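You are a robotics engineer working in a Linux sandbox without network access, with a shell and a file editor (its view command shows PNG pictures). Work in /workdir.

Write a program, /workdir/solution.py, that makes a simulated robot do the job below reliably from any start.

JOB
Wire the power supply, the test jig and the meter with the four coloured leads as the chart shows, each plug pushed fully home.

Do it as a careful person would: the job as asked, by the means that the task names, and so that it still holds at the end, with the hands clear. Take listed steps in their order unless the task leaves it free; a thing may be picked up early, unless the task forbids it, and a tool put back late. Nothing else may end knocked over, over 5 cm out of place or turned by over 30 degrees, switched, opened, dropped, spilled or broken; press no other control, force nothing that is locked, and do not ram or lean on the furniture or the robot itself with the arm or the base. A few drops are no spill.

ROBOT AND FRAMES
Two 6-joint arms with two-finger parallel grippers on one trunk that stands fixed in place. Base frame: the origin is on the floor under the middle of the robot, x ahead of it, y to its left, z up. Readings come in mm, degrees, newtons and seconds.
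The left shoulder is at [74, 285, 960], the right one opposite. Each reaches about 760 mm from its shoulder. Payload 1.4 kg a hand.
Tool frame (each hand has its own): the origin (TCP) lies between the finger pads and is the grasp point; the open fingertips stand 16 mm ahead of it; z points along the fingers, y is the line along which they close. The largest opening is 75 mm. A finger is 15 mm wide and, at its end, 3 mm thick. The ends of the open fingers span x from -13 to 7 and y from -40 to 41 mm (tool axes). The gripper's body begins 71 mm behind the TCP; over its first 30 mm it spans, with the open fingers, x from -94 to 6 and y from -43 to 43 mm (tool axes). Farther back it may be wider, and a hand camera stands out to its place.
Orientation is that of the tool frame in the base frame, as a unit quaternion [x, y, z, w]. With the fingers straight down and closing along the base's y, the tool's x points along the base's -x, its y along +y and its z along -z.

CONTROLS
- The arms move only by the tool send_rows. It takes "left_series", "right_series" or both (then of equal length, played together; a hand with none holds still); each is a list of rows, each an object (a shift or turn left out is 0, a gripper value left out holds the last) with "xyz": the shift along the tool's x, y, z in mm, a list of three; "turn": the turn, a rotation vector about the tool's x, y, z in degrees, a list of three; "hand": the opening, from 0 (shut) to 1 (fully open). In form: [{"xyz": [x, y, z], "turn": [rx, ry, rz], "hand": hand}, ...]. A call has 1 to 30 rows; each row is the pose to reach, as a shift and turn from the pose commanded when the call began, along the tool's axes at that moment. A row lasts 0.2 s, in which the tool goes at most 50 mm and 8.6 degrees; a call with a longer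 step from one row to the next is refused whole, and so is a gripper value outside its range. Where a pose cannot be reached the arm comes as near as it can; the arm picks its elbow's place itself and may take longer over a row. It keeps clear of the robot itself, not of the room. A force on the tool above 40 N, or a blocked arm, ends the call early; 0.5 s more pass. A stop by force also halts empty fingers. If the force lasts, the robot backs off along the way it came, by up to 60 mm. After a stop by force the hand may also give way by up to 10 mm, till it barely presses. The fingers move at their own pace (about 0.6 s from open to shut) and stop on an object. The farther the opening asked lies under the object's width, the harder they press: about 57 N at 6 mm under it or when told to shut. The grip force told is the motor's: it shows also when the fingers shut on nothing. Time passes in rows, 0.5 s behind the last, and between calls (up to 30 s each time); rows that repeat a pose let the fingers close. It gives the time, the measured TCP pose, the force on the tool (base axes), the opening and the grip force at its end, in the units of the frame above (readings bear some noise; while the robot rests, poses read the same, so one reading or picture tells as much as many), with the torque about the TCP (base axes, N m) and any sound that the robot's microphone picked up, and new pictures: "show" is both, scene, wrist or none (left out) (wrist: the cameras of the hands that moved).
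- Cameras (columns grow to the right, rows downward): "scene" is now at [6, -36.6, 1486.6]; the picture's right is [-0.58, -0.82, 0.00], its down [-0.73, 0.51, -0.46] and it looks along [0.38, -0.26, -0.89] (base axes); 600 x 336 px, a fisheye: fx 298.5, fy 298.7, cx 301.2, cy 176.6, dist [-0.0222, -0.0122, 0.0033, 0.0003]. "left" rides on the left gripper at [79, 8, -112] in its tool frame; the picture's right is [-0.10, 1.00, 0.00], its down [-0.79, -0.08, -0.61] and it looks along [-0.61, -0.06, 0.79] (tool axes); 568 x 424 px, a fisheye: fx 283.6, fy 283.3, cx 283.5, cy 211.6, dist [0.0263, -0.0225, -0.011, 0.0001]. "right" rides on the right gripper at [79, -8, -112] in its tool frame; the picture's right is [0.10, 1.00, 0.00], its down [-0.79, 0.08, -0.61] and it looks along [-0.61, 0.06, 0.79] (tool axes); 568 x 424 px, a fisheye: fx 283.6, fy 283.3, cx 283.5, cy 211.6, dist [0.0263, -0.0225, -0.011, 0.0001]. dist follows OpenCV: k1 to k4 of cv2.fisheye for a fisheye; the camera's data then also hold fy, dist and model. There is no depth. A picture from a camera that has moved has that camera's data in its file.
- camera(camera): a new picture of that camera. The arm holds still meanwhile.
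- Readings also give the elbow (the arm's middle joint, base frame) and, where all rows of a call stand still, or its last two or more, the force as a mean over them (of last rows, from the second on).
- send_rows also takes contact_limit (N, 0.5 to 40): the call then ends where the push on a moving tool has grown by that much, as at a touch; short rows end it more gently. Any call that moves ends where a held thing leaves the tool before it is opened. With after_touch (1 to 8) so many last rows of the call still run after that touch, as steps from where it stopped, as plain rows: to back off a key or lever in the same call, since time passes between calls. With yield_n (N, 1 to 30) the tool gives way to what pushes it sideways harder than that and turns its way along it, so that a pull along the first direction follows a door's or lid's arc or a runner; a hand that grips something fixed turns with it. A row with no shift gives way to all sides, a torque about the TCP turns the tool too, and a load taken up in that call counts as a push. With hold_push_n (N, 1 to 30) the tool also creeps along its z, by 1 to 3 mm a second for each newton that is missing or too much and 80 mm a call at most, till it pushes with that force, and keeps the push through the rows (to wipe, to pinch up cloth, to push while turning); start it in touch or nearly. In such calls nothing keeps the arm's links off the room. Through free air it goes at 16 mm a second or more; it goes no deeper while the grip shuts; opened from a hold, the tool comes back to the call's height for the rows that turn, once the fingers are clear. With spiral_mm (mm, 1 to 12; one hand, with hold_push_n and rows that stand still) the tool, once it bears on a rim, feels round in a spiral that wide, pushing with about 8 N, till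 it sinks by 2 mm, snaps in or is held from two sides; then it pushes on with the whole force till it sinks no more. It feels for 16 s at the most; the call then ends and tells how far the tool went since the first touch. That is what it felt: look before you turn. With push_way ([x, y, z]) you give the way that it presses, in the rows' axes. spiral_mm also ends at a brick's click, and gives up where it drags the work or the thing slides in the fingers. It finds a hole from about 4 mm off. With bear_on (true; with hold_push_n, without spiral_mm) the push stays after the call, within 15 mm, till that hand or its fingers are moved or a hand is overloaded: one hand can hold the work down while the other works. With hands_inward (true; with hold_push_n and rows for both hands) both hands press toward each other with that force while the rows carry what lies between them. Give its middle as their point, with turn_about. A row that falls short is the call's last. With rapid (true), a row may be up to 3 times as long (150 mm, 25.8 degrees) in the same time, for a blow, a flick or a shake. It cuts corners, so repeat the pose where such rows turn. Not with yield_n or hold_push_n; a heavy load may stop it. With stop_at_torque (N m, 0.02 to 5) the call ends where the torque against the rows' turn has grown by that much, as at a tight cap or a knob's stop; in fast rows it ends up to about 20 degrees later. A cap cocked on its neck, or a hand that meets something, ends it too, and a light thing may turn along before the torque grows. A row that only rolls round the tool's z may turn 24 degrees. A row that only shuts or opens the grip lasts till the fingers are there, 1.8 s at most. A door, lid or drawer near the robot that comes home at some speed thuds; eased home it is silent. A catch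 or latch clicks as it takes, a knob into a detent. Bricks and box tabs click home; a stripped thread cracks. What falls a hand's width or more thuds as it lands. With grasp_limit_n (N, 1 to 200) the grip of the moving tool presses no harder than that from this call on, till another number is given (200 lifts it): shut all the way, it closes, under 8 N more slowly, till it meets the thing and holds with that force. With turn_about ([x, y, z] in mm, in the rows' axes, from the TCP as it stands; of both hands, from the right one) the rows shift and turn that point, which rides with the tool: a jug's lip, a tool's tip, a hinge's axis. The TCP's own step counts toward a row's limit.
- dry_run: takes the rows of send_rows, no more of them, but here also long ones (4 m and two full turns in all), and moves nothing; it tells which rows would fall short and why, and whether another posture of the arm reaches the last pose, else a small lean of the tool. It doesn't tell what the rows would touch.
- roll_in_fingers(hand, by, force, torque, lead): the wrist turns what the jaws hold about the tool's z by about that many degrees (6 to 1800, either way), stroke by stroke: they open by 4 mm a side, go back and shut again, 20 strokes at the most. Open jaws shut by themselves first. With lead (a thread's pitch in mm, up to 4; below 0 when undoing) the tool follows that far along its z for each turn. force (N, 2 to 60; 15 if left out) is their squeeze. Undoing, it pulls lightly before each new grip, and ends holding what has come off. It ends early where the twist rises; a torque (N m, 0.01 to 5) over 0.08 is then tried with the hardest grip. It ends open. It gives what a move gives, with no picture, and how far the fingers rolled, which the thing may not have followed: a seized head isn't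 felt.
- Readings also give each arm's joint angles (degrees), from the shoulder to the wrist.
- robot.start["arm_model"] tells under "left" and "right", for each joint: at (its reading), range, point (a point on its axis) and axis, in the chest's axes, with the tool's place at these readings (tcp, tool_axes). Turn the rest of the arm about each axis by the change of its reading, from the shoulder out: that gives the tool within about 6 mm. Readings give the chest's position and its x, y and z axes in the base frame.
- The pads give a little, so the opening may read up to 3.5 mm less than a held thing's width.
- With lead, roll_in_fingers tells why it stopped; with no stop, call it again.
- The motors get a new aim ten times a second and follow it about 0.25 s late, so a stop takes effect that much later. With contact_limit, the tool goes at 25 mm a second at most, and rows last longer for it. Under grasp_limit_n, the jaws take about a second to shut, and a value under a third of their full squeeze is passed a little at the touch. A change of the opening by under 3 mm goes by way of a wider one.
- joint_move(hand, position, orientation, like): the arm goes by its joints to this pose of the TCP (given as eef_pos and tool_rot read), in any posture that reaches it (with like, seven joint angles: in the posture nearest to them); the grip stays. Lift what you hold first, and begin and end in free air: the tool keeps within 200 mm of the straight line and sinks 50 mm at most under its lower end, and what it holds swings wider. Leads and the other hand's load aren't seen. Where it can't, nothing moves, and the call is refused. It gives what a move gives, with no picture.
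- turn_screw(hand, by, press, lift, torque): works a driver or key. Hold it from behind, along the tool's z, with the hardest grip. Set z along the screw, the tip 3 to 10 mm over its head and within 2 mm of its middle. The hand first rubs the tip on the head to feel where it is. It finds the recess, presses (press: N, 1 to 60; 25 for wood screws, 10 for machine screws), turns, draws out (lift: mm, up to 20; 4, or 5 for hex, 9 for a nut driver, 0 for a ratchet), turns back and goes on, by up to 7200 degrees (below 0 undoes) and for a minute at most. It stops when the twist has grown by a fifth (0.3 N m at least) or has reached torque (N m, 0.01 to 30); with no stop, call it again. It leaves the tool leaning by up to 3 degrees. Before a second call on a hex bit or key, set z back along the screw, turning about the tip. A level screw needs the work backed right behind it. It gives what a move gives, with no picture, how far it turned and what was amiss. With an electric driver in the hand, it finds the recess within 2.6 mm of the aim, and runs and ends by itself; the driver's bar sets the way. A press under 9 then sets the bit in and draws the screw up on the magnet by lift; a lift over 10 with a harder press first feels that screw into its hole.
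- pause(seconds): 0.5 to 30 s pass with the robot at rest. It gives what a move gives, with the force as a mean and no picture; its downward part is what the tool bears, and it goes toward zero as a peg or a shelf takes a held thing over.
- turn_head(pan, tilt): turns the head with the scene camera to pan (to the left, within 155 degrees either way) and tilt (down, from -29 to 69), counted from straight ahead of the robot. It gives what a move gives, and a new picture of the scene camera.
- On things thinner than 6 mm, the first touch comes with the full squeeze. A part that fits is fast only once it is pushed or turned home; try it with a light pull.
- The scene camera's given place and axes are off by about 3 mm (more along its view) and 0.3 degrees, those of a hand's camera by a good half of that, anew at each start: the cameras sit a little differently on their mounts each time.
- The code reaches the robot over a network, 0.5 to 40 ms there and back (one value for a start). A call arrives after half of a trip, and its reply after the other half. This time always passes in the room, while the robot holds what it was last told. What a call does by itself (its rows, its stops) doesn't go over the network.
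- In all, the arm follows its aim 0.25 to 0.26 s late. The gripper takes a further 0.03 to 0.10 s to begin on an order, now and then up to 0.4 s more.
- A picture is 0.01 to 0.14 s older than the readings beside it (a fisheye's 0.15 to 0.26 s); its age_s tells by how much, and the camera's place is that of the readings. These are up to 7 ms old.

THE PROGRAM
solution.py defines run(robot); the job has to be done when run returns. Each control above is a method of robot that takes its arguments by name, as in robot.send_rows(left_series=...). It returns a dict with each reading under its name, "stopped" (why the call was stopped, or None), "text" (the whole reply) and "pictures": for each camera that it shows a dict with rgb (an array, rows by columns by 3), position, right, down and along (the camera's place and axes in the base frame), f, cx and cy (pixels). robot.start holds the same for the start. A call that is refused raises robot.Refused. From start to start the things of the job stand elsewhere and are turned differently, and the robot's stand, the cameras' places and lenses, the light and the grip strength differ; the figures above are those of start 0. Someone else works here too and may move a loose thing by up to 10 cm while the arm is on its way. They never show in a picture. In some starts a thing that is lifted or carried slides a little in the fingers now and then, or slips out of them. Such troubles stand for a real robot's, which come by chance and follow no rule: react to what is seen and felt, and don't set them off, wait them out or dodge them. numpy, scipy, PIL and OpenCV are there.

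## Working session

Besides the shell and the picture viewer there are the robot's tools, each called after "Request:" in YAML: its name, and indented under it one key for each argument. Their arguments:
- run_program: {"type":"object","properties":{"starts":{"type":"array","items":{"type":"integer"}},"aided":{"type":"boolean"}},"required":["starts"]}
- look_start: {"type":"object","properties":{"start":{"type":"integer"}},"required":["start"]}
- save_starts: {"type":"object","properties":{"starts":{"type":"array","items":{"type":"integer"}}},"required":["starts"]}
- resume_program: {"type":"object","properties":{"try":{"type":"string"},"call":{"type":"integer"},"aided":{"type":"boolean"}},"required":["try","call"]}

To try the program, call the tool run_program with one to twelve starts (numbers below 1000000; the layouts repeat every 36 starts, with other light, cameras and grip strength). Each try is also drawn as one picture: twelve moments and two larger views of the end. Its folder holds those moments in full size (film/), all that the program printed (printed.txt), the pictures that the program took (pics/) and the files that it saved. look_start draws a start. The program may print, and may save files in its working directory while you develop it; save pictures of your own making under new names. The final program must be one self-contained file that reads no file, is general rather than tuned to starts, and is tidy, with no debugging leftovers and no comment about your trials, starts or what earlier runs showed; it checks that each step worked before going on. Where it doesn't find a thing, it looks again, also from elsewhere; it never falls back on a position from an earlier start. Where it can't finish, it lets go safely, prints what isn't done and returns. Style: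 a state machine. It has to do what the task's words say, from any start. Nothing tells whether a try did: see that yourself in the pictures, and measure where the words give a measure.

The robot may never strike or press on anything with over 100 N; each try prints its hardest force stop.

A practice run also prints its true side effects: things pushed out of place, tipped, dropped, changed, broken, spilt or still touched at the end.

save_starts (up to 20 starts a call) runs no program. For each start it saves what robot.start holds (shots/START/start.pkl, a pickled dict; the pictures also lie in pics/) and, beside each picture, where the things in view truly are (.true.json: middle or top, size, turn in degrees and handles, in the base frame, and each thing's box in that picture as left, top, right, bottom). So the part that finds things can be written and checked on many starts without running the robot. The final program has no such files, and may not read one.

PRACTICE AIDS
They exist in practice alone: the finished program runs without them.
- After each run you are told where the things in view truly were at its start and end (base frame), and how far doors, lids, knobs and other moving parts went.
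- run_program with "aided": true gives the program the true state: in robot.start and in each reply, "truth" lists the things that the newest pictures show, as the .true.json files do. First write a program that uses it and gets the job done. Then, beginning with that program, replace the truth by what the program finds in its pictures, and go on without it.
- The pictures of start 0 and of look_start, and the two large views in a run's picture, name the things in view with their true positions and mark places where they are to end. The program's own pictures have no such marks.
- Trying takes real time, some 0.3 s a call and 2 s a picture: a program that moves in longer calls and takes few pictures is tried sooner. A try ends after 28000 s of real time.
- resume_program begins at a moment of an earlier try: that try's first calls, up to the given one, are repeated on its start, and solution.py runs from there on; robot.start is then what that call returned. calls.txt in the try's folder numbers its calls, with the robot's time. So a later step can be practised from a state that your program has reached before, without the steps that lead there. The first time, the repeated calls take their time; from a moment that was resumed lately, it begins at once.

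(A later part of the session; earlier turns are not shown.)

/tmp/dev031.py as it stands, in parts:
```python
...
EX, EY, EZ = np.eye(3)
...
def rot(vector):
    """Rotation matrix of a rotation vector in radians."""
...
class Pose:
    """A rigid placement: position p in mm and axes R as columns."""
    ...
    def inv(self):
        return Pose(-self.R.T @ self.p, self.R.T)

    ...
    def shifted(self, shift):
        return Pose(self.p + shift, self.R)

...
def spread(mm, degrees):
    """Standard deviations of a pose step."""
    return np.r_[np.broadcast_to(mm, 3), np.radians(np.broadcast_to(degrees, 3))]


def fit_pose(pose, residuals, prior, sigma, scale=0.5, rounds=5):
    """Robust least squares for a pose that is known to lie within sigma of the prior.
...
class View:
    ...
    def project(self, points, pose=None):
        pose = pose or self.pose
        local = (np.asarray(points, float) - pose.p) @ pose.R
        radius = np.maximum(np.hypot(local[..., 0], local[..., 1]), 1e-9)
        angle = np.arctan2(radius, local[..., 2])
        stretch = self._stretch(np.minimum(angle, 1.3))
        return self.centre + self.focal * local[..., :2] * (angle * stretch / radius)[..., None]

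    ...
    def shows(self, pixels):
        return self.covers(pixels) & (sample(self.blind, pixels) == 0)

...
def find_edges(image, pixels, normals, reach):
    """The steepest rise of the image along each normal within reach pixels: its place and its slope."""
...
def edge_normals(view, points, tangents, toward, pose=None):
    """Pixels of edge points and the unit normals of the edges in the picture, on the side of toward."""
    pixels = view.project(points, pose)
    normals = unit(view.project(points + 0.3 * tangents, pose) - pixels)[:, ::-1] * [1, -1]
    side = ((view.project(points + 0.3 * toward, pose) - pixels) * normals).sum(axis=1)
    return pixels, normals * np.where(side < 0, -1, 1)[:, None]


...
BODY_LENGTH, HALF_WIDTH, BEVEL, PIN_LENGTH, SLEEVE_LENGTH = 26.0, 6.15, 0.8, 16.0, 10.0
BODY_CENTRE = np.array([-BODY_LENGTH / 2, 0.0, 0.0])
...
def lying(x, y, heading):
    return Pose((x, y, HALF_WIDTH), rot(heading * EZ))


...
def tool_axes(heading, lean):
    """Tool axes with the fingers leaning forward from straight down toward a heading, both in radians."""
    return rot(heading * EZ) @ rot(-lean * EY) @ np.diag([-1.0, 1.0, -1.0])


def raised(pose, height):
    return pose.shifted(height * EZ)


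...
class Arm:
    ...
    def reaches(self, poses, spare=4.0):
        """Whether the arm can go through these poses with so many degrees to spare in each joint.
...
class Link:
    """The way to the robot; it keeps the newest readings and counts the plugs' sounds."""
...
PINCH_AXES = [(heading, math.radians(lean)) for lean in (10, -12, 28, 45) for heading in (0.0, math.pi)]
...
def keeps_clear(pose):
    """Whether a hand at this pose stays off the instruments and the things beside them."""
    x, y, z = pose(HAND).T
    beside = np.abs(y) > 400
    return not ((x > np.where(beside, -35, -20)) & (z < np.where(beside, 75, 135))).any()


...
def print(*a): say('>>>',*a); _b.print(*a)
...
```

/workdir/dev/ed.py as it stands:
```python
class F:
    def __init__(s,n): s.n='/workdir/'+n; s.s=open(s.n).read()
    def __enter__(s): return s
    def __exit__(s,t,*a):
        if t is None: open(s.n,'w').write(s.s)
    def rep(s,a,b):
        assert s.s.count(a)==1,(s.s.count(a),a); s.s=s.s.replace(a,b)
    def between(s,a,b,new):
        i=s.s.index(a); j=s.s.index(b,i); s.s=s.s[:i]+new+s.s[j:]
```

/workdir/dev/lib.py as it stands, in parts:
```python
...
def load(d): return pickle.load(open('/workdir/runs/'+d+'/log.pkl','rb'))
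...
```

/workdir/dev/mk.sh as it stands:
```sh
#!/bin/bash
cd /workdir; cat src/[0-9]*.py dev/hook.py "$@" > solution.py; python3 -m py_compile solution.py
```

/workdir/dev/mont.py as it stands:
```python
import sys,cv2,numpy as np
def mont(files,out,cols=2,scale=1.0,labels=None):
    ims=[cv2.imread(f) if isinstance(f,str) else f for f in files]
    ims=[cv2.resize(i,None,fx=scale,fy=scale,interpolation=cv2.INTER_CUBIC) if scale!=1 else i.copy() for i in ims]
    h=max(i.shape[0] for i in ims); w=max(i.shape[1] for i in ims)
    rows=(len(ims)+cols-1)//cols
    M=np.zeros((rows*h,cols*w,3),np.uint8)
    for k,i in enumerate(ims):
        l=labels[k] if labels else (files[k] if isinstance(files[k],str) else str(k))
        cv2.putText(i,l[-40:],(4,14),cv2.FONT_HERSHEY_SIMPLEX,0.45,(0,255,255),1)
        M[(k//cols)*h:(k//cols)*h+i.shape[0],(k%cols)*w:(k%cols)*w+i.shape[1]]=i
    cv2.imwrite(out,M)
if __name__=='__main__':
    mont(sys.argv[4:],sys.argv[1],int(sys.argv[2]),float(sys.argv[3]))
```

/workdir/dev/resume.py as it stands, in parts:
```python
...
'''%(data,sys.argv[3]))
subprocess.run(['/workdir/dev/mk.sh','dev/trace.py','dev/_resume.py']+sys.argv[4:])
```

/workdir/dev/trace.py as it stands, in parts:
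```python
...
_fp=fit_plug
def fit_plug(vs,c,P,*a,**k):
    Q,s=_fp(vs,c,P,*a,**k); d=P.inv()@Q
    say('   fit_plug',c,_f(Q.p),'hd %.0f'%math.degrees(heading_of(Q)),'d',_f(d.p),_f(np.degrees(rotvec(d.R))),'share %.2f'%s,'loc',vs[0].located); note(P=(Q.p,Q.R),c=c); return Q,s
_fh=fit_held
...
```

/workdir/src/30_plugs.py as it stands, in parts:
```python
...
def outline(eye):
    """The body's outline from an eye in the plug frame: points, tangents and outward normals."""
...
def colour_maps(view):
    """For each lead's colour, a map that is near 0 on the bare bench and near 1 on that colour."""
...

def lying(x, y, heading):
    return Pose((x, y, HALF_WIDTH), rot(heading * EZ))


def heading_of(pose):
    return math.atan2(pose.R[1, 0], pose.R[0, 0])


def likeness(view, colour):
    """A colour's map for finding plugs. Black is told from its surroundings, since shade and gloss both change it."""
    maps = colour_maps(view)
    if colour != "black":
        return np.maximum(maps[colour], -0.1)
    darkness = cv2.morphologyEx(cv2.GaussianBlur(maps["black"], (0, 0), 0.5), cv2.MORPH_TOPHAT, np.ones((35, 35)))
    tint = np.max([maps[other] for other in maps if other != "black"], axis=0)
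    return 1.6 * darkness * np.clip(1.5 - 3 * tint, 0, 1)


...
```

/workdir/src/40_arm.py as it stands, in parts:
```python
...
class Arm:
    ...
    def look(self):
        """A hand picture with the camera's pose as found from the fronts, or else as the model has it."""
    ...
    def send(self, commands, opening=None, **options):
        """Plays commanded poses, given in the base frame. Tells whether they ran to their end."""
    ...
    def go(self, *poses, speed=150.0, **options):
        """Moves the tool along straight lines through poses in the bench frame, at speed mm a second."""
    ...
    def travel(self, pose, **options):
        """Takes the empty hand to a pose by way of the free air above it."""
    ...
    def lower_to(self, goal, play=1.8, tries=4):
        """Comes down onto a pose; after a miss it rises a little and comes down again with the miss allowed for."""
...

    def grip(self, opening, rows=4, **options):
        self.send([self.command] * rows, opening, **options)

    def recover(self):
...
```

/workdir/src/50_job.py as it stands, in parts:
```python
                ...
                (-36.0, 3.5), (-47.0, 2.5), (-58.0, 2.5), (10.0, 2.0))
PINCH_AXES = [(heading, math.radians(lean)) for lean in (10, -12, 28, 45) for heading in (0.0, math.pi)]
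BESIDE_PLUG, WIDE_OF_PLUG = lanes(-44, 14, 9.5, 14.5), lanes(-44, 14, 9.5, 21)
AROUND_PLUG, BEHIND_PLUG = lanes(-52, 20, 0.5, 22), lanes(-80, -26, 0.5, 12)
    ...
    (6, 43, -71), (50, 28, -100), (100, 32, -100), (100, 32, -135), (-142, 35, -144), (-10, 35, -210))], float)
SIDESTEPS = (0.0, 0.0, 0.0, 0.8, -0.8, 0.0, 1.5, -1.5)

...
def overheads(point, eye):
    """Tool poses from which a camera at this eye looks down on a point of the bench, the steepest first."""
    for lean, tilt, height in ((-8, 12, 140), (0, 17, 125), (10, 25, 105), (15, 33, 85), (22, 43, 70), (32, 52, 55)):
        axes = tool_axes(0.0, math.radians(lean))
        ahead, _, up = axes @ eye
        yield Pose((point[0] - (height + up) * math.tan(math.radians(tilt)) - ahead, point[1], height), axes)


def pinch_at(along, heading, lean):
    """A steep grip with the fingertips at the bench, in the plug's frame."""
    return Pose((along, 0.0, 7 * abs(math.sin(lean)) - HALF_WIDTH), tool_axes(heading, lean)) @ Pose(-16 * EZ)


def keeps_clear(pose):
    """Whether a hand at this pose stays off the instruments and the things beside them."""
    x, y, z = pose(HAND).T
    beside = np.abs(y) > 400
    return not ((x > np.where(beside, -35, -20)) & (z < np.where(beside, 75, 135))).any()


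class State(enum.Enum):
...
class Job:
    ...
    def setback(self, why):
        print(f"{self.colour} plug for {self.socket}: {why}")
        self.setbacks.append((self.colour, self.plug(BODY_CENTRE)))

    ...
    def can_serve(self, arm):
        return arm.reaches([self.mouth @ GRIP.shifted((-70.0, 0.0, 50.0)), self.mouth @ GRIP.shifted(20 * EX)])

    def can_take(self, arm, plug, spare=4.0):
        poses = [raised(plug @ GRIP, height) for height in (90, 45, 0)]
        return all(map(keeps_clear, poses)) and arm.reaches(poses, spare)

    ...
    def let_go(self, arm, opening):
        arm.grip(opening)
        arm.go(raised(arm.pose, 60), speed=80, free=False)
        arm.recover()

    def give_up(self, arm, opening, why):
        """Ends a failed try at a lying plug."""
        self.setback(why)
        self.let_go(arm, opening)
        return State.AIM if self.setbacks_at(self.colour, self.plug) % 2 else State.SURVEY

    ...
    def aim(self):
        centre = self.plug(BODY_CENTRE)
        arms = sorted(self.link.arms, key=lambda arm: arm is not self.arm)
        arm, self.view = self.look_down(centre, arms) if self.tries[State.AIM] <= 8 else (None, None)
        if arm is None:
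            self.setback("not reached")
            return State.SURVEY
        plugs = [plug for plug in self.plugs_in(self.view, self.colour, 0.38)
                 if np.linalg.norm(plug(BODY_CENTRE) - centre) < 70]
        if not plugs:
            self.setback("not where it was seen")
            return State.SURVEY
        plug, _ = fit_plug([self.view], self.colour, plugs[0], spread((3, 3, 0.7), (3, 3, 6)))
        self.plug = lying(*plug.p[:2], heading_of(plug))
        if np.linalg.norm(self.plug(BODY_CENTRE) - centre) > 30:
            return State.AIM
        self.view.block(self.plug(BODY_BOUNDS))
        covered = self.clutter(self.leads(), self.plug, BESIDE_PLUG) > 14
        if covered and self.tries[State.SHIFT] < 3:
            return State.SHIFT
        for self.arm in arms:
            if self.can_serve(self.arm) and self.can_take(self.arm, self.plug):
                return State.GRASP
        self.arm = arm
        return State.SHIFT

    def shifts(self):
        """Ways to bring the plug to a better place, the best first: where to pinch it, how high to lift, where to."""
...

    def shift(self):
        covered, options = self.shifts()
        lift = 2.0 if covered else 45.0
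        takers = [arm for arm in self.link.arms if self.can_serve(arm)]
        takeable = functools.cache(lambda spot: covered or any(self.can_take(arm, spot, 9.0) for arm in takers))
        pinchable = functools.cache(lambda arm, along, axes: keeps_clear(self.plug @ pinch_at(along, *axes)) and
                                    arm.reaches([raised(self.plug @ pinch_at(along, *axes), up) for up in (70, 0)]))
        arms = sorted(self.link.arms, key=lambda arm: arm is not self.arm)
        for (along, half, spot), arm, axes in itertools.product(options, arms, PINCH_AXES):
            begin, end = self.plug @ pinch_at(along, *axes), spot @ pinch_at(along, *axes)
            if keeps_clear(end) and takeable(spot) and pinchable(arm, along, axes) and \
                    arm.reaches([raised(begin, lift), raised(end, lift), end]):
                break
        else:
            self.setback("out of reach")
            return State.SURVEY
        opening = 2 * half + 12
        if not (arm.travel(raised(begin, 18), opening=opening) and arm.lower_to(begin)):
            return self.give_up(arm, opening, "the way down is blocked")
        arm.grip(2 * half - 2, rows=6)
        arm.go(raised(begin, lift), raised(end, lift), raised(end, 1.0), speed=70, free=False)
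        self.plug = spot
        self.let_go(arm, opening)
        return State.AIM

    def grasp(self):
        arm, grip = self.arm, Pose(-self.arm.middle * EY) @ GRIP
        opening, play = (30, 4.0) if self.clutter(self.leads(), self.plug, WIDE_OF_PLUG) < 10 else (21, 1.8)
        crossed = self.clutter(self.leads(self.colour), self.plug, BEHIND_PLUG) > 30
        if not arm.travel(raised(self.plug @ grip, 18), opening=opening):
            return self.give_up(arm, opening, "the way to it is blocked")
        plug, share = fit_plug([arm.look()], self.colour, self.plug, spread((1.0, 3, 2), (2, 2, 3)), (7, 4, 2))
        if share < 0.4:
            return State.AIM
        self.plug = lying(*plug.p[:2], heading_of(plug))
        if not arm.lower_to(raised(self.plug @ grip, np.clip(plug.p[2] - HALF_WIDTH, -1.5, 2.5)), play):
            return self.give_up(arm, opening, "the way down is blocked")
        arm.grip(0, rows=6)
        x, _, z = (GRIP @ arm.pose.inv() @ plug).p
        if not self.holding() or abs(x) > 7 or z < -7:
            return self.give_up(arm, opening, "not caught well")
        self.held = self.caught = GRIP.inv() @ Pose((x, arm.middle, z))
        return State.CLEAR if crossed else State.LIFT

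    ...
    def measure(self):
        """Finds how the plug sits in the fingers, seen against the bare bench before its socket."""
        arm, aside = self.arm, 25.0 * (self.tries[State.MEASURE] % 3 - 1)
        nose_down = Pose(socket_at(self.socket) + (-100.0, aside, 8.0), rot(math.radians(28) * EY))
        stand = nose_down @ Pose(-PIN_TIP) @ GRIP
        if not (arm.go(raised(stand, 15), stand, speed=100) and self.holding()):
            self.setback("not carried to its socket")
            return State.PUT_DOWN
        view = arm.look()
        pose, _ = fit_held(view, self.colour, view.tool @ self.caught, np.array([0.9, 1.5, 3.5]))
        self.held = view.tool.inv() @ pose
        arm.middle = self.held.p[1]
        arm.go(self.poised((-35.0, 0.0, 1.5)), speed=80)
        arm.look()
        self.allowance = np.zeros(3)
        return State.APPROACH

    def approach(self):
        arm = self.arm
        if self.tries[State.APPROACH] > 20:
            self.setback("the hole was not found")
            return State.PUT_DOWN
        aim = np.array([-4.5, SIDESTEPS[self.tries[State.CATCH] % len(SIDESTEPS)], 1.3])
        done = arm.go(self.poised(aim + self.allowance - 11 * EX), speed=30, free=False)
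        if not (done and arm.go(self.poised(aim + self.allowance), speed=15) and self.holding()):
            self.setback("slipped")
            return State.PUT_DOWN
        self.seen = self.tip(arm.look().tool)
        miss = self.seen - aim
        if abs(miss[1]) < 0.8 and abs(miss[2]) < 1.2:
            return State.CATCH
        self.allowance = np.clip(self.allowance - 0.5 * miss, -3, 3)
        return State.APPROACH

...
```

```bash
cd /workdir && cat > dev/t_cover.py <<'EOF'
exec(open('/workdir/dev/lib.py').read())
L=load('031_start17'); S=L[0][2]
class R: 
    start=S
    def dry_run(s,**k): return {'text':''}
link=Link(R())
for a in link.arms: a.parked=True
def pinch(along,heading,lean,roll):
    return Pose((along,0,7*abs(math.sin(lean))+14*abs(math.sin(roll))-HALF_WIDTH),rot(roll*EX)@tool_axes(heading,lean))@Pose(-16*EZ)
def cover(plug,axes,places):
    for along in places:
        for ax in axes:
            b=plug@pinch(along,*ax)
            if keeps_clear(b) and any(a.reaches([raised(b,70),b]) for a in link.arms): return True
    return False
A0=[a+(0,) for a in PINCH_AXES]
A1=[(h,math.radians(l),math.radians(r)) for r in(25,-25) for l in(10,28,45,-12) for h in (0,math.pi)]
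for fx in (540,):
  for a in link.arms: a.bench=Pose((fx,0,740))
  for y in (144,-280):
    print('fronts',fx,'y',y); print('     '+' '.join('%4d'%h for h in range(-180,180,15)))
    for x in (-15,-22,-30,-40,-50,-60,-75):
        row=''
        for h in range(-180,180,15):
            p=lying(0,0,math.radians(h)); p=p.shifted(np.array([x,y,HALF_WIDTH])-p(BODY_CENTRE))
            if p([[16,0,0],[-45,0,0]])[:,0].max()>0: c='-'
            else: c='B' if cover(p,A0,(-13,-6,-20)) else 'r' if cover(p,A1,(-13,-6,-20)) else 'L' if cover(p,A0,(-36,-47,-58,10)) else 'l' if cover(p,A1,(-36,-47,-58,10)) else '#'
            row+='%5s'%c
        print('%4d'%x+row)
EOF
time python3 dev/t_cover.py
```

```text
fronts 540 y 144
     -180 -165 -150 -135 -120 -105  -90  -75  -60  -45  -30  -15    0   15   30   45   60   75   90  105  120  135  150  165
 -15    -    -    -    -    -    #    #    #    l    -    -    -    -    -    -    -    l    #    #    #    -    -    -    -
 -22    -    -    -    -    l    #    #    l    l    l    -    -    -    -    -    l    l    l    #    #    l    -    -    -
 -30    -    -    r    r    r    l    #    l    r    r    r    L    L    L    r    r    r    l    #    l    r    r    r    -
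 -40    B    r    r    r    r    r    r    r    r    r    r    r    B    r    r    r    r    r    r    r    r    r    r    r
 -50    B    B    B    r    r    r    r    r    r    r    B    B    B    B    B    r    r    r    r    r    r    r    B    B
 -60    B    B    B    B    B    B    r    r    B    B    B    B    B    B    B    B    B    B    r    r    B    B    B    B
 -75    B    B    B    B    B    B    B    B    B    B    B    B    B    B    B    B    B    B    B    B    B    B    B    B
fronts 540 y -280
     -180 -165 -150 -135 -120 -105  -90  -75  -60  -45  -30  -15    0   15   30   45   60   75   90  105  120  135  150  165
 -15    -    -    -    -    -    #    #    #    l    -    -    -    -    -    -    -    l    #    #    #    -    -    -    -
 -22    -    -    -    -    l    #    #    l    l    l    -    -    -    -    -    l    l    l    #    #    l    -    -    -
 -30    -    -    r    r    r    l    #    l    r    r    r    L    L    L    r    r    r    l    #    l    r    r    r    -
 -40    B    r    r    r    r    r    r    r    r    r    r    r    B    r    r    r    r    r    r    r    r    r    r    r
 -50    B    B    B    r    r    r    r    r    r    r    B    B    B    B    B    r    r    r    r    r    r    r    B    B
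 -60    B    B    B    B    B    B    r    B    B    B    B    B    B    B    B    B    B    B    r    B    B    B    B    B
 -75    B    B    B    B    B    B    B    B    B    B    B    B    B    B    B    B    B    B    B    B    B    B    B    B
real	0m3.588s
user	0m3.707s
sys	0m0.072s
```

```bash
cd /workdir && grep -n "fit_plug" src/*.py dev/trace.py && cat > /tmp/e3.py <<'EOF'
exec(open('/workdir/dev/ed.py').read())
with F('src/30_plugs.py') as f:
    f.between("def fit_plug(","def lying(",'''def fit_plug(view, colour, guess, sigma, reaches=(4, 2.5, 1.5)):
    """Draws a guess, good to sigma in its own axes, onto the body's outline. Gives the pose and the share found."""
    change = Pose()
    for reach in reaches:
        pose = guess @ change
        points, tangents, outward = outline(pose.inv()(view.pose.p))
        pixels, normals = edge_normals(view, pose(points), tangents @ pose.R.T, -outward @ pose.R.T)
        found, slope = find_edges(colour_maps(view)[colour], pixels, normals, reach)
        visible = view.shows(pixels)
        good = visible & (slope > 0.04)
        if good.sum() < 8:
            return pose, 0.0
        change, error, _ = fit_pose(
            change, lambda trial: ((view.project((guess @ trial)(points)) - found) * normals).sum(axis=1)[good],
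            Pose(), sigma, scale=0.3 * reach)
    return guess @ change, (np.abs(error) < 0.8).sum() / visible.sum()


''')
    f.rep('''def likeness(''','''def laid_flat(pose):
    return lying(*pose.p[:2], heading_of(pose))


def likeness(''')
with F('dev/trace.py') as f:
    f.rep("vs[0].located","vs.located")
with F('src/50_job.py') as f:
    f.rep("""PINCH_AXES = [(heading, math.radians(lean)) for lean in (10, -12, 28, 45) for heading in (0.0, math.pi)]
""","""PINCH_AXES = [(heading, math.radians(lean), math.radians(roll))
              for roll in (0, 25, -25) for lean in (10, -12, 28, 45) for heading in (0.0, math.pi)]
PINCH_OPENING = 2.5    # firm on a plug, gentle on its lead
""")
    f.rep("SIDESTEPS = (0.0, 0.0, 0.0, 0.8, -0.8, 0.0, 1.5, -1.5)",
"""AIM_POINT = np.array([-4.5, 0.2, 0.8])    # for the pin's tip, in the socket's frame
SIDESTEPS = ((0, 0), (0, -0.8), (0, 0), (1.0, -0.5), (-1.0, -0.5), (0, 1.3), (0, -2.0), (1.7, 0.5), (-1.7, 0.5))""")
    f.rep("""        yield Pose((point[0] - (height + up) * math.tan(math.radians(tilt)) - ahead, point[1], height), axes)
""","""        behind = (height + up) * math.tan(math.radians(tilt)) + ahead
        yield Pose((min(point[0], -50.0) - behind, point[1], height), axes)
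""")
    f.between("def pinch_at(","def keeps_clear",'''def pinch_at(along, heading, lean, roll):
    """A steep grip with the fingertips at the bench, in the plug's frame."""
    height = 7 * abs(math.sin(lean)) + 12 * abs(math.sin(roll)) - HALF_WIDTH
    return Pose((along, 0.0, height), rot(roll * EX) @ tool_axes(heading, lean)) @ Pose(-16 * EZ)


''')
    f.rep("""        plug, _ = fit_plug([self.view], self.colour, plugs[0], spread((3, 3, 0.7), (3, 3, 6)))
        self.plug = lying(*plug.p[:2], heading_of(plug))
""","""        self.plug = laid_flat(fit_plug(self.view, self.colour, plugs[0], spread((3, 3, 0.7), (3, 3, 6)))[0])
""")
    f.between("    def shift(self):","    def grasp(self):",'''    def plan_shift(self):
        """The best of these ways that an arm can take: the arm, its grip and opening, the lift and the new place."""
        covered, options = self.shifts()
        lift = 2.0 if covered else 45.0
        arms = sorted(self.link.arms, key=lambda arm: arm is not self.arm)

        @functools.cache
        def pinchable(arm, along, axes):
            pose = self.plug @ pinch_at(along, *axes)
            return keeps_clear(pose) and arm.reaches([raised(pose, 70), pose])

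        @functools.cache
        def takeable(spot):
            return covered or any(self.can_take(arm, spot, 9.0) and self.can_serve(arm) for arm in arms)

        for (along, half, spot), arm, axes in itertools.product(options, arms, PINCH_AXES):
            if (half > 3 or not axes[2]) and pinchable(arm, along, axes):
                grip = pinch_at(along, *axes)
                way = [raised(self.plug @ grip, lift), raised(spot @ grip, lift), spot @ grip]
                if keeps_clear(way[-1]) and takeable(spot) and arm.reaches(way):
                    return arm, grip, 2 * half + 12, lift, spot
        return None

    def shift(self):
        """Moves a plug out from under another lead, or to where it can be taken from behind."""
        plan = self.plan_shift()
        if plan is None:
            self.setback("out of reach")
            return State.SURVEY
        arm, grip, opening, lift, spot = plan
        if not arm.travel(raised(self.plug @ grip, 18), opening=opening):
            return self.give_up(arm, opening, "the way to it is blocked")
        plug, share = fit_plug(arm.look(), self.colour, self.plug, spread((2, 3, 1), (2, 2, 3)), (7, 4, 2))
        if share > 0.5:
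            self.plug = laid_flat(plug)
        begin, end = self.plug @ grip, spot @ grip
        if not arm.lower_to(begin):
            return self.give_up(arm, opening, "the way down is blocked")
        arm.grip(PINCH_OPENING, rows=6)
        arm.go(raised(begin, lift), raised(end, lift), raised(end, 1.0), speed=70, free=False)
        self.let_go(arm, opening)
        self.plug = spot
        return State.AIM

''')
    f.rep("""fit_plug([arm.look()], self.colour, self.plug, spread((1.0, 3, 2), (2, 2, 3)), (7, 4, 2))""","""fit_plug(arm.look(), self.colour, self.plug, spread((0.7, 3, 2), (2, 2, 3)), (7, 4, 2))""")
    f.rep("""        self.plug = lying(*plug.p[:2], heading_of(plug))
        if not arm.lower_to(raised""","""        self.plug = laid_flat(plug)
        if not arm.lower_to(raised""")
    f.rep("""        self.allowance = np.zeros(3)
        return State.APPROACH""","""        self.allowance = -0.8 * EZ
        return State.APPROACH""")
    f.rep("""        aim = np.array([-4.5, SIDESTEPS[self.tries[State.CATCH] % len(SIDESTEPS)], 1.3])
""","""        aim = AIM_POINT + (0, *SIDESTEPS[self.tries[State.CATCH] % len(SIDESTEPS)])
""")
    f.rep("""        if abs(miss[1]) < 0.8 and abs(miss[2]) < 1.2:
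""","""        if (np.abs(miss[1:]) < np.array([0.8, 1.1]) + 0.04 * min(self.tries[State.APPROACH], 10)).all():
""")
    f.rep("if self.tries[State.APPROACH] > 20:","if self.tries[State.APPROACH] > 30:")
with F('src/40_arm.py') as f:
    f.rep("""    def grip(self, opening, rows=4, **options):
        self.send([self.command] * rows, opening, **options)
""","""    def grip(self, opening, rows=4):
        for _ in range(2):
            if self.send([self.command] * rows, opening):
                break
""")
EOF
python3 /tmp/e3.py && dev/mk.sh dev/trace.py && sed -n '/def aim/,/def shifts/p' src/50_job.py
```

```text
src/30_plugs.py:58:def fit_plug(views, colour, pose, sigma, reaches=(4, 2.5, 1.5)):
src/50_job.py:263:        plug, _ = fit_plug([self.view], self.colour, plugs[0], spread((3, 3, 0.7), (3, 3, 6)))
src/50_job.py:335:        plug, share = fit_plug([arm.look()], self.colour, self.plug, spread((1.0, 3, 2), (2, 2, 3)), (7, 4, 2))
dev/trace.py:30:_fp=fit_plug
dev/trace.py:31:def fit_plug(vs,c,P,*a,**k):
dev/trace.py:33:    say('   fit_plug',c,_f(Q.p),'hd %.0f'%math.degrees(heading_of(Q)),'d',_f(d.p),_f(np.degrees(rotvec(d.R))),'share %.2f'%s,'loc',vs[0].located); note(P=(Q.p,Q.R),c=c); return Q,s
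    def aim(self):
        centre = self.plug(BODY_CENTRE)
        arms = sorted(self.link.arms, key=lambda arm: arm is not self.arm)
        arm, self.view = self.look_down(centre, arms) if self.tries[State.AIM] <= 8 else (None, None)
        if arm is None:
            self.setback("not reached")
            return State.SURVEY
        plugs = [plug for plug in self.plugs_in(self.view, self.colour, 0.38)
                 if np.linalg.norm(plug(BODY_CENTRE) - centre) < 70]
        if not plugs:
            self.setback("not where it was seen")
            return State.SURVEY
        self.plug = laid_flat(fit_plug(self.view, self.colour, plugs[0], spread((3, 3, 0.7), (3, 3, 6)))[0])
        if np.linalg.norm(self.plug(BODY_CENTRE) - centre) > 30:
            return State.AIM
        self.view.block(self.plug(BODY_BOUNDS))
        covered = self.clutter(self.leads(), self.plug, BESIDE_PLUG) > 14
        if covered and self.tries[State.SHIFT] < 3:
            return State.SHIFT
        for self.arm in arms:
            if self.can_serve(self.arm) and self.can_take(self.arm, self.plug):
                return State.GRASP
        self.arm = arm
        return State.SHIFT

    def shifts(self):
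```

Request:
run_program:
  starts: [20,21,22,23,24,25,26,27,28,29,30,31]
  aided: true

```text
start 20: the program ran to its end; ended at 742 s after 410 calls; force stops 0; side effects: none; picture: runs/032_start20/film.png
truly, at the start (base frame, mm): black test lead middle [334.0, 232.0, 744.0]; black plug middle [468.0, 239.0, 746.0], turned -121.0 degrees; black plug middle [391.0, 110.0, 746.0], turned -121.0 degrees; red test lead middle [355.0, 126.0, 743.0]; red plug middle [476.0, 184.0, 746.0], turned -98.0 degrees; red plug middle [455.0, 35.0, 746.0], turned -98.0 degrees; blue test lead middle [300.0, -153.0, 743.0]; blue plug middle [381.0, -46.0, 746.0], turned -71.0 degrees; blue plug middle [429.0, -188.0, 746.0], turned -71.0 degrees; yellow test lead middle [224.0, -130.0, 734.0]; yellow plug middle [353.0, -99.0, 747.0], turned -111.0 degrees; yellow plug middle [300.0, -240.0, 746.0], turned -111.0 degrees
truly, at the end (base frame, mm): black test lead middle [419.0, 182.0, 762.0]; black plug middle [523.0, 275.0, 785.0], turned -90.0 degrees; black plug middle [523.0, 100.0, 785.0], turned -90.0 degrees; red test lead middle [421.0, 153.0, 760.0]; red plug middle [523.0, 220.0, 785.0], turned -90.0 degrees; red plug middle [523.0, 50.0, 785.0], turned -90.0 degrees; blue test lead middle [425.0, -214.0, 758.0]; blue plug middle [523.0, -100.0, 785.0], turned -90.0 degrees; blue plug middle [523.0, -330.0, 785.0], turned -90.0 degrees; yellow test lead middle [422.0, -109.0, 761.0]; yellow plug middle [523.0, 0.0, 785.0], turned -90.0 degrees; yellow plug middle [523.0, -220.0, 785.0], turned -90.0 degrees; spool of grey wire middle [545.0, -545.0, 763.0], turned -90.0 degrees; spool of purple wire middle [545.0, -460.0, 763.0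], turned -90.0 degrees; carton of cable ties middle [545.0, 545.0, 760.0], turned -93.0 degrees; carton of crimps middle [545.0, 460.0, 760.0], turned -91.0 degrees

start 21: the program ran to its end; ended at 702 s after 428 calls; force stops 0; side effects: none; picture: runs/032_start21/film.png
truly, at the start (base frame, mm): black test lead middle [206.0, 171.0, 730.0]; black plug middle [312.0, 251.0, 746.0], turned -87.0 degrees; black plug middle [319.0, 101.0, 747.0], turned -87.0 degrees; red test lead middle [344.0, 136.0, 743.0]; red plug middle [473.0, 214.0, 746.0], turned -109.0 degrees; red plug middle [424.0, 72.0, 746.0], turned -109.0 degrees; blue test lead middle [341.0, -18.0, 743.0]; blue plug middle [467.0, 30.0, 746.0], turned -103.0 degrees; blue plug middle [433.0, -116.0, 746.0], turned -103.0 degrees; yellow test lead middle [276.0, -246.0, 742.0]; yellow plug middle [408.0, -222.0, 746.0], turned -114.0 degrees; yellow plug middle [348.0, -360.0, 746.0], turned -114.0 degrees
truly, at the end (base frame, mm): black test lead middle [416.0, 187.0, 764.0]; black plug middle [523.0, 275.0, 785.0], turned -90.0 degrees; black plug middle [523.0, 100.0, 785.0], turned -90.0 degrees; red test lead middle [426.0, 118.0, 756.0]; red plug middle [523.0, 220.0, 785.0], turned -90.0 degrees; red plug middle [523.0, 50.0, 785.0], turned -90.0 degrees; blue test lead middle [428.0, -205.0, 758.0]; blue plug middle [523.0, -100.0, 785.0], turned -90.0 degrees; blue plug middle [523.0, -330.0, 785.0], turned -90.0 degrees; yellow test lead middle [428.0, -123.0, 759.0]; yellow plug middle [523.0, 0.0, 785.0], turned -90.0 degrees; yellow plug middle [522.0, -220.0, 785.0], turned -90.0 degrees; spool of grey wire middle [545.0, -545.0, 763.0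], turned -90.0 degrees; carton of cable ties middle [545.0, 545.0, 760.0], turned -93.0 degrees; spool of purple wire middle [545.0, -460.0, 763.0], turned -90.0 degrees; carton of crimps middle [545.0, 460.0, 760.0], turned -91.0 degrees

start 22: the program ran to its end; ended at 766 s after 520 calls; force stops 0; side effects: none; picture: runs/032_start22/film.png
truly, at the start (base frame, mm): black test lead middle [309.0, 336.0, 743.0]; black plug middle [443.0, 339.0, 746.0], turned -122.0 degrees; black plug middle [363.0, 213.0, 746.0], turned -122.0 degrees; red test lead middle [320.0, 12.0, 743.0]; red plug middle [440.0, 67.0, 746.0], turned -98.0 degrees; red plug middle [418.0, -83.0, 746.0], turned -98.0 degrees; blue test lead middle [358.0, -119.0, 744.0]; blue plug middle [461.0, -35.0, 746.0], turned -88.0 degrees; blue plug middle [476.0, -185.0, 746.0], turned -83.0 degrees; yellow test lead middle [297.0, -221.0, 744.0]; yellow plug middle [431.0, -232.0, 747.0], turned -127.0 degrees; yellow plug middle [339.0, -349.0, 746.0], turned -129.0 degrees; spool of purple wire middle [545.0, -460.0, 763.0], turned -90.0 degrees; spool of grey wire middle [545.0, -545.0, 763.0], turned -90.0 degrees; spool of green wire middle [630.0, -460.0, 763.0], turned -90.0 degrees; spool of orange wire middle [630.0, -545.0, 763.0], turned -90.0 degrees
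truly, at the end (base frame, mm): black test lead middle [417.0, 187.0, 761.0]; black plug middle [523.0, 275.0, 785.0], turned -90.0 degrees; black plug middle [523.0, 100.0, 785.0], turned -90.0 degrees; red test lead middle [420.0, 111.0, 762.0]; red plug middle [523.0, 219.0, 785.0], turned -88.0 degrees; red plug middle [523.0, 49.0, 785.0], turned -89.0 degrees; blue test lead middle [428.0, -199.0, 759.0]; blue plug middle [523.0, -100.0, 785.0], turned -90.0 degrees; blue plug middle [523.0, -330.0, 785.0], turned -90.0 degrees; yellow test lead middle [427.0, -125.0, 759.0]; yellow plug middle [523.0, 0.0, 785.0], turned -90.0 degrees; yellow plug middle [523.0, -220.0, 785.0], turned -90.0 degrees; carton of cable ties middle [545.0, 545.0, 760.0], turned -93.0 degrees; spool of grey wire middle [545.0, -545.0, 763.0], turned -90.0 degrees; carton of crimps middle [545.0, 460.0, 760.0], turned -91.0 degrees; spool of purple wire middle [545.0, -460.0, 763.0], turned -90.0 degrees
blue plug for C: not where it was seen

start 23: the program ran to its end; ended at 674 s after 371 calls; force stops 0; side effects: none; picture: runs/032_start23/film.png
truly, at the start (base frame, mm): black test lead middle [355.0, 308.0, 743.0]; black plug middle [454.0, 399.0, 746.0], turned -81.0 degrees; black plug middle [476.0, 250.0, 746.0], turned -81.0 degrees; red test lead middle [361.0, 8.0, 744.0]; red plug middle [481.0, 66.0, 746.0], turned -98.0 degrees; red plug middle [460.0, -83.0, 746.0], turned -98.0 degrees; blue test lead middle [361.0, -76.0, 743.0]; blue plug middle [483.0, -19.0, 746.0], turned -99.0 degrees; blue plug middle [460.0, -167.0, 746.0], turned -99.0 degrees; yellow test lead middle [307.0, -284.0, 743.0]; yellow plug middle [435.0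, -244.0, 746.0], turned -106.0 degrees; yellow plug middle [392.0, -388.0, 746.0], turned -106.0 degrees
truly, at the end (base frame, mm): black test lead middle [417.0, 187.0, 761.0]; black plug middle [523.0, 275.0, 785.0], turned -90.0 degrees; black plug middle [523.0, 100.0, 785.0], turned -90.0 degrees; red test lead middle [416.0, 137.0, 763.0]; red plug middle [523.0, 220.0, 785.0], turned -90.0 degrees; red plug middle [523.0, 50.0, 785.0], turned -90.0 degrees; blue test lead middle [426.0, -204.0, 758.0]; blue plug middle [523.0, -100.0, 785.0], turned -90.0 degrees; blue plug middle [523.0, -330.0, 785.0], turned -90.0 degrees; yellow test lead middle [427.0, -132.0, 762.0]; yellow plug middle [523.0, -1.0, 785.0], turned -89.0 degrees; yellow plug middle [523.0, -220.0, 785.0], turned -90.0 degrees; spool of grey wire middle [545.0, -545.0, 763.0], turned -90.0 degrees; carton of cable ties middle [545.0, 545.0, 760.0], turned -93.0 degrees; spool of purple wire middle [545.0, -460.0, 763.0], turned -90.0 degrees; carton of crimps middle [545.0, 460.0, 760.0], turned -91.0 degrees

start 24: the program ran to its end; ended at 805 s after 631 calls; force stops 0; side effects: none; picture: runs/032_start24/film.png
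truly, at the start (base frame, mm): black test lead middle [237.0, 255.0, 739.0]; black plug middle [333.0, 348.0, 746.0], turned -80.0 degrees; black plug middle [360.0, 201.0, 747.0], turned -80.0 degrees; red test lead middle [359.0, 209.0, 743.0]; red plug middle [485.0, 257.0, 746.0], turned -103.0 degrees; red plug middle [451.0, 110.0, 746.0], turned -103.0 degrees; blue test lead middle [318.0, -34.0, 743.0]; blue plug middle [421.0, 52.0, 746.0], turned -84.0 degrees; blue plug middle [437.0, -97.0, 746.0], turned -84.0 degrees; yellow test lead middle [209.0, -118.0, 728.0]; yellow plug middle [332.0, -71.0, 747.0], turned -104.0 degrees; yellow plug middle [296.0, -217.0, 746.0], turned -103.0 degrees
truly, at the end (base frame, mm): black test lead middle [417.0, 236.0, 761.0]; black plug middle [523.0, 325.0, 785.0], turned -90.0 degrees; black plug middle [523.0, 150.0, 785.0], turned -90.0 degrees; red test lead middle [423.0, 204.0, 759.0]; red plug middle [523.0, 270.0, 785.0], turned -90.0 degrees; red plug middle [523.0, 100.0, 785.0], turned -90.0 degrees; blue test lead middle [424.0, -163.0, 758.0]; blue plug middle [523.0, -50.0, 785.0], turned -90.0 degrees; blue plug middle [523.0, -280.0, 785.0], turned -90.0 degrees; yellow test lead middle [422.0, -59.0, 761.0]; yellow plug middle [523.0, 50.0, 785.0], turned -90.0 degrees; yellow plug middle [523.0, -170.0, 785.0], turned -90.0 degrees; carton of crimps middle [545.0, 510.0, 760.0], turned -91.0 degrees; carton of cable ties middle [545.0, 595.0, 760.0], turned -93.0 degrees; spool of grey wire middle [545.0, -495.0, 763.0], turned -90.0 degrees; spool of purple wire middle [545.0, -410.0, 763.0], turned -90.0 degrees

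start 25: the program ran to its end; ended at 695 s after 384 calls; force stops 0; side effects: none; picture: runs/032_start25/film.png
truly, at the start (base frame, mm): black test lead middle [333.0, 116.0, 744.0]; black plug middle [390.0, 239.0, 747.0], turned -57.0 degrees; black plug middle [467.0, 110.0, 746.0], turned -59.0 degrees; red test lead middle [343.0, 134.0, 743.0]; red plug middle [470.0, 178.0, 746.0], turned -103.0 degrees; red plug middle [430.0, 30.0, 747.0], turned -106.0 degrees; blue test lead middle [355.0, -103.0, 743.0]; blue plug middle [469.0, -32.0, 746.0], turned -92.0 degrees; blue plug middle [463.0, -182.0, 746.0], turned -92.0 degrees; yellow test lead middle [361.0, -311.0, 743.0]; yellow plug middle [479.0, -248.0, 746.0], turned -96.0 degrees; yellow plug middle [464.0, -397.0, 746.0], turned -96.0 degrees
truly, at the end (base frame, mm): black test lead middle [419.0, 180.0, 759.0]; black plug middle [523.0, 275.0, 785.0], turned -90.0 degrees; black plug middle [523.0, 100.0, 785.0], turned -90.0 degrees; red test lead middle [416.0, 139.0, 763.0]; red plug middle [523.0, 220.0, 785.0], turned -90.0 degrees; red plug middle [523.0, 50.0, 785.0], turned -91.0 degrees; blue test lead middle [424.0, -213.0, 759.0]; blue plug middle [523.0, -100.0, 785.0], turned -90.0 degrees; blue plug middle [523.0, -330.0, 785.0], turned -90.0 degrees; yellow test lead middle [422.0, -112.0, 760.0]; yellow plug middle [523.0, 0.0, 785.0], turned -90.0 degrees; yellow plug middle [523.0, -220.0, 785.0], turned -90.0 degrees; spool of grey wire middle [545.0, -545.0, 763.0], turned -90.0 degrees; spool of purple wire middle [545.0, -460.0, 763.0], turned -90.0 degrees; carton of cable ties middle [545.0, 545.0, 760.0], turned -93.0 degrees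; carton of crimps middle [545.0, 460.0, 760.0], turned -91.0 degrees

start 26: the program ran to its end; ended at 733 s after 402 calls; force stops 0; side effects: none; picture: runs/032_start26/film.png
truly, at the start (base frame, mm): black test lead middle [224.0, 183.0, 735.0]; black plug middle [307.0, 288.0, 746.0], turned -73.0 degrees; black plug middle [352.0, 144.0, 746.0], turned -73.0 degrees; red test lead middle [354.0, 19.0, 743.0]; red plug middle [484.0, 54.0, 746.0], turned -109.0 degrees; red plug middle [436.0, -88.0, 746.0], turned -109.0 degrees; blue test lead middle [300.0, -88.0, 744.0]; blue plug middle [424.0, -33.0, 746.0], turned -100.0 degrees; blue plug middle [397.0, -181.0, 746.0], turned -100.0 degrees; yellow test lead middle [223.0, -193.0, 739.0]; yellow plug middle [338.0, -121.0, 747.0], turned -90.0 degrees; yellow plug middle [331.0, -270.0, 746.0], turned -93.0 degrees
truly, at the end (base frame, mm): black test lead middle [417.0, 187.0, 761.0]; black plug middle [523.0, 275.0, 785.0], turned -90.0 degrees; black plug middle [523.0, 100.0, 785.0], turned -90.0 degrees; red test lead middle [417.0, 126.0, 761.0]; red plug middle [523.0, 219.0, 785.0], turned -88.0 degrees; red plug middle [523.0, 49.0, 785.0], turned -89.0 degrees; blue test lead middle [424.0, -208.0, 759.0]; blue plug middle [523.0, -100.0, 785.0], turned -90.0 degrees; blue plug middle [523.0, -330.0, 785.0], turned -90.0 degrees; yellow test lead middle [422.0, -109.0, 761.0]; yellow plug middle [523.0, 0.0, 785.0], turned -90.0 degrees; yellow plug middle [523.0, -220.0, 785.0], turned -90.0 degrees; carton of cable ties middle [545.0, 545.0, 760.0], turned -93.0 degrees; spool of grey wire middle [545.0, -545.0, 763.0], turned -90.0 degrees;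 spool of purple wire middle [545.0, -460.0, 763.0], turned -90.0 degrees; carton of crimps middle [545.0, 460.0, 760.0], turned -91.0 degrees

start 27: the program ran to its end; ended at 672 s after 371 calls; force stops 0; side effects: none; picture: runs/032_start27/film.png
truly, at the start (base frame, mm): black test lead middle [296.0, 314.0, 743.0]; black plug middle [421.0, 363.0, 746.0], turned -102.0 degrees; black plug middle [389.0, 217.0, 746.0], turned -102.0 degrees; red test lead middle [269.0, 45.0, 742.0]; red plug middle [400.0, 75.0, 746.0], turned -111.0 degrees; red plug middle [345.0, -65.0, 747.0], turned -111.0 degrees; blue test lead middle [321.0, -122.0, 743.0]; blue plug middle [405.0, -17.0, 746.0], turned -73.0 degrees; blue plug middle [450.0, -160.0, 746.0], turned -72.0 degrees; yellow test lead middle [335.0, -349.0, 743.0]; yellow plug middle [377.0, -221.0, 746.0], turned -52.0 degrees; yellow plug middle [469.0, -340.0, 746.0], turned -52.0 degrees; spool of purple wire middle [545.0, -460.0, 763.0], turned -90.0 degrees; spool of grey wire middle [545.0, -545.0, 763.0], turned -90.0 degrees; spool of green wire middle [630.0, -460.0, 763.0], turned -90.0 degrees; spool of orange wire middle [630.0, -545.0, 763.0], turned -90.0 degrees
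truly, at the end (base frame, mm): black test lead middle [417.0, 187.0, 761.0]; black plug middle [523.0, 275.0, 785.0], turned -90.0 degrees; black plug middle [523.0, 100.0, 785.0], turned -90.0 degrees; red test lead middle [416.0, 139.0, 763.0]; red plug middle [523.0, 220.0, 785.0], turned -90.0 degrees; red plug middle [523.0, 50.0, 785.0], turned -90.0 degrees; blue test lead middle [424.0, -213.0, 759.0]; blue plug middle [523.0, -100.0, 785.0], turned -90.0 degrees; blue plug middle [523.0, -330.0, 785.0], turned -90.0 degrees; yellow test lead middle [422.0, -112.0, 760.0]; yellow plug middle [523.0, 0.0, 785.0], turned -90.0 degrees; yellow plug middle [523.0, -220.0, 785.0], turned -90.0 degrees; carton of cable ties middle [545.0, 545.0, 760.0], turned -93.0 degrees; spool of grey wire middle [545.0, -545.0, 763.0], turned -90.0 degrees; spool of purple wire middle [545.0, -460.0, 763.0], turned -90.0 degrees; carton of crimps middle [545.0, 460.0, 760.0], turned -91.0 degrees

start 28: the program ran to its end; ended at 681 s after 370 calls; force stops 0; side effects: none; picture: runs/032_start28/film.png
truly, at the start (base frame, mm): black test lead middle [271.0, 415.0, 743.0]; black plug middle [360.0, 515.0, 746.0], turned -76.0 degrees; black plug middle [397.0, 370.0, 746.0], turned -76.0 degrees; red test lead middle [278.0, 242.0, 743.0]; red plug middle [411.0, 260.0, 746.0], turned -116.0 degrees; red plug middle [345.0, 125.0, 746.0], turned -116.0 degrees; blue test lead middle [290.0, 41.0, 743.0]; blue plug middle [421.0, 70.0, 746.0], turned -111.0 degrees; blue plug middle [367.0, -69.0, 746.0], turned -111.0 degrees; yellow test lead middle [269.0, -130.0, 743.0]; yellow plug middle [343.0, -18.0, 747.0], turned -68.0 degrees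; yellow plug middle [401.0, -156.0, 746.0], turned -67.0 degrees; carton of crimps middle [495.0, 560.0, 760.0], turned -91.0 degrees
truly, at the end (base frame, mm): black test lead middle [369.0, 280.0, 761.0]; black plug middle [473.0, 375.0, 785.0], turned -90.0 degrees; black plug middle [473.0, 200.0, 785.0], turned -90.0 degrees; red test lead middle [373.0, 259.0, 761.0]; red plug middle [473.0, 320.0, 785.0], turned -90.0 degrees; red plug middle [473.0, 150.0, 785.0], turned -90.0 degrees; blue test lead middle [374.0, -113.0, 759.0]; blue plug middle [473.0, 0.0, 785.0], turned -90.0 degrees; blue plug middle [473.0, -230.0, 785.0], turned -90.0 degrees; yellow test lead middle [375.0, -6.0, 758.0]; yellow plug middle [473.0, 100.0, 785.0], turned -90.0 degrees; yellow plug middle [473.0, -120.0, 785.0], turned -90.0 degrees; carton of crimps middle [495.0, 560.0, 760.0], turned -91.0 degrees; spool of grey wire middle [495.0, -445.0, 763.0], turned -90.0 degrees; carton of cable ties middle [495.0, 645.0, 760.0], turned -93.0 degrees; spool of purple wire middle [495.0, -360.0, 763.0], turned -90.0 degrees

start 29: the program ran to its end; ended at 631 s after 349 calls; force stops 0; side effects: none; picture: runs/032_start29/film.png
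truly, at the start (base frame, mm): black test lead middle [313.0, 250.0, 743.0]; black plug middle [434.0, 309.0, 746.0], turned -98.0 degrees; black plug middle [414.0, 161.0, 746.0], turned -98.0 degrees; red test lead middle [267.0, 181.0, 744.0]; red plug middle [379.0, 256.0, 746.0], turned -90.0 degrees; red plug middle [378.0, 106.0, 746.0], turned -90.0 degrees; blue test lead middle [299.0, -20.0, 743.0]; blue plug middle [427.0, 23.0, 746.0], turned -106.0 degrees; blue plug middle [386.0, -122.0, 746.0], turned -106.0 degrees; yellow test lead middle [308.0, -312.0, 743.0]; yellow plug middle [374.0, -195.0, 746.0], turned -63.0 degrees; yellow plug middle [441.0, -329.0, 746.0], turned -63.0 degrees; carton of crimps middle [495.0, 510.0, 760.0], turned -91.0 degrees; carton of ferrules middle [580.0, 510.0, 770.0], turned -87.0 degrees
truly, at the end (base frame, mm): black test lead middle [367.0, 242.0, 760.0]; black plug middle [473.0, 325.0, 785.0], turned -90.0 degrees; black plug middle [473.0, 150.0, 785.0], turned -90.0 degrees; red test lead middle [366.0, 188.0, 763.0]; red plug middle [473.0, 270.0, 785.0], turned -90.0 degrees; red plug middle [473.0, 100.0, 785.0], turned -90.0 degrees; blue test lead middle [374.0, -163.0, 759.0]; blue plug middle [473.0, -50.0, 785.0], turned -90.0 degrees; blue plug middle [473.0, -280.0, 785.0], turned -90.0 degrees; yellow test lead middle [372.0, -61.0, 760.0]; yellow plug middle [473.0, 50.0, 785.0], turned -90.0 degrees; yellow plug middle [473.0, -170.0, 785.0], turned -90.0 degrees; spool of grey wire middle [495.0, -495.0, 763.0], turned -90.0 degrees; carton of crimps middle [495.0, 510.0, 760.0], turned -91.0 degrees; carton of cable ties middle [495.0, 595.0, 760.0], turned -93.0 degrees; spool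 of purple wire middle [495.0, -410.0, 763.0], turned -90.0 degrees

start 30: the program ran to its end; ended at 731 s after 415 calls; force stops 0; side effects: none; picture: runs/032_start30/film.png
truly, at the start (base frame, mm): black test lead middle [246.0, 134.0, 740.0]; black plug middle [321.0, 246.0, 746.0], turned -69.0 degrees; black plug middle [377.0, 106.0, 747.0], turned -68.0 degrees; red test lead middle [319.0, 160.0, 743.0]; red plug middle [451.0, 183.0, 746.0], turned -114.0 degrees; red plug middle [390.0, 46.0, 746.0], turned -114.0 degrees; blue test lead middle [359.0, -121.0, 743.0]; blue plug middle [467.0, -40.0, 746.0], turned -87.0 degrees; blue plug middle [475.0, -190.0, 746.0], turned -87.0 degrees; yellow test lead middle [306.0, -329.0, 743.0]; yellow plug middle [416.0, -251.0, 746.0], turned -89.0 degrees; yellow plug middle [419.0, -401.0, 746.0], turned -89.0 degrees
truly, at the end (base frame, mm): black test lead middle [419.0, 180.0, 761.0]; black plug middle [523.0, 275.0, 785.0], turned -90.0 degrees; black plug middle [523.0, 100.0, 785.0], turned -90.0 degrees; red test lead middle [422.0, 156.0, 760.0]; red plug middle [523.0, 220.0, 785.0], turned -90.0 degrees; red plug middle [523.0, 50.0, 785.0], turned -91.0 degrees; blue test lead middle [424.0, -215.0, 759.0]; blue plug middle [523.0, -100.0, 785.0], turned -90.0 degrees; blue plug middle [523.0, -330.0, 785.0], turned -89.0 degrees; yellow test lead middle [422.0, -112.0, 760.0]; yellow plug middle [523.0, 0.0, 785.0], turned -90.0 degrees; yellow plug middle [523.0, -220.0, 785.0], turned -90.0 degrees; spool of grey wire middle [545.0, -545.0, 763.0], turned -90.0 degrees; spool of purple wire middle [545.0, -460.0, 763.0], turned -90.0 degrees; carton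 of cable ties middle [545.0, 545.0, 760.0], turned -93.0 degrees; carton of crimps middle [545.0, 460.0, 760.0], turned -91.0 degrees

start 31: the program ran to its end; ended at 705 s after 388 calls; force stops 0; side effects: none; picture: runs/032_start31/film.png
truly, at the start (base frame, mm): black test lead middle [343.0, 209.0, 743.0]; black plug middle [441.0, 302.0, 746.0], turned -81.0 degrees; black plug middle [466.0, 154.0, 746.0], turned -80.0 degrees; red test lead middle [324.0, 149.0, 744.0]; red plug middle [425.0, 238.0, 746.0], turned -81.0 degrees; red plug middle [445.0, 90.0, 746.0], turned -82.0 degrees; blue test lead middle [290.0, -31.0, 743.0]; blue plug middle [408.0, 35.0, 746.0], turned -95.0 degrees; blue plug middle [395.0, -114.0, 746.0], turned -95.0 degrees; yellow test lead middle [313.0, -314.0, 743.0]; yellow plug middle [396.0, -209.0, 746.0], turned -72.0 degrees; yellow plug middle [442.0, -352.0, 746.0], turned -72.0 degrees; spool of purple wire middle [545.0, -410.0, 763.0], turned -90.0 degrees
truly, at the end (base frame, mm): black test lead middle [417.0, 240.0, 760.0]; black plug middle [523.0, 325.0, 785.0], turned -90.0 degrees; black plug middle [523.0, 150.0, 785.0], turned -90.0 degrees; red test lead middle [416.0, 188.0, 763.0]; red plug middle [523.0, 270.0, 785.0], turned -90.0 degrees; red plug middle [523.0, 100.0, 785.0], turned -90.0 degrees; blue test lead middle [424.0, -163.0, 759.0]; blue plug middle [523.0, -50.0, 785.0], turned -90.0 degrees; blue plug middle [523.0, -280.0, 785.0], turned -90.0 degrees; yellow test lead middle [422.0, -61.0, 760.0]; yellow plug middle [523.0, 50.0, 785.0], turned -90.0 degrees; yellow plug middle [523.0, -170.0, 785.0], turned -90.0 degrees; spool of grey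 wire middle [545.0, -495.0, 763.0], turned -90.0 degrees; carton of crimps middle [545.0, 510.0, 760.0], turned -91.0 degrees; carton of cable ties middle [545.0, 595.0, 760.0], turned -93.0 degrees; spool of purple wire middle [545.0, -410.0, 763.0], turned -90.0 degrees
```

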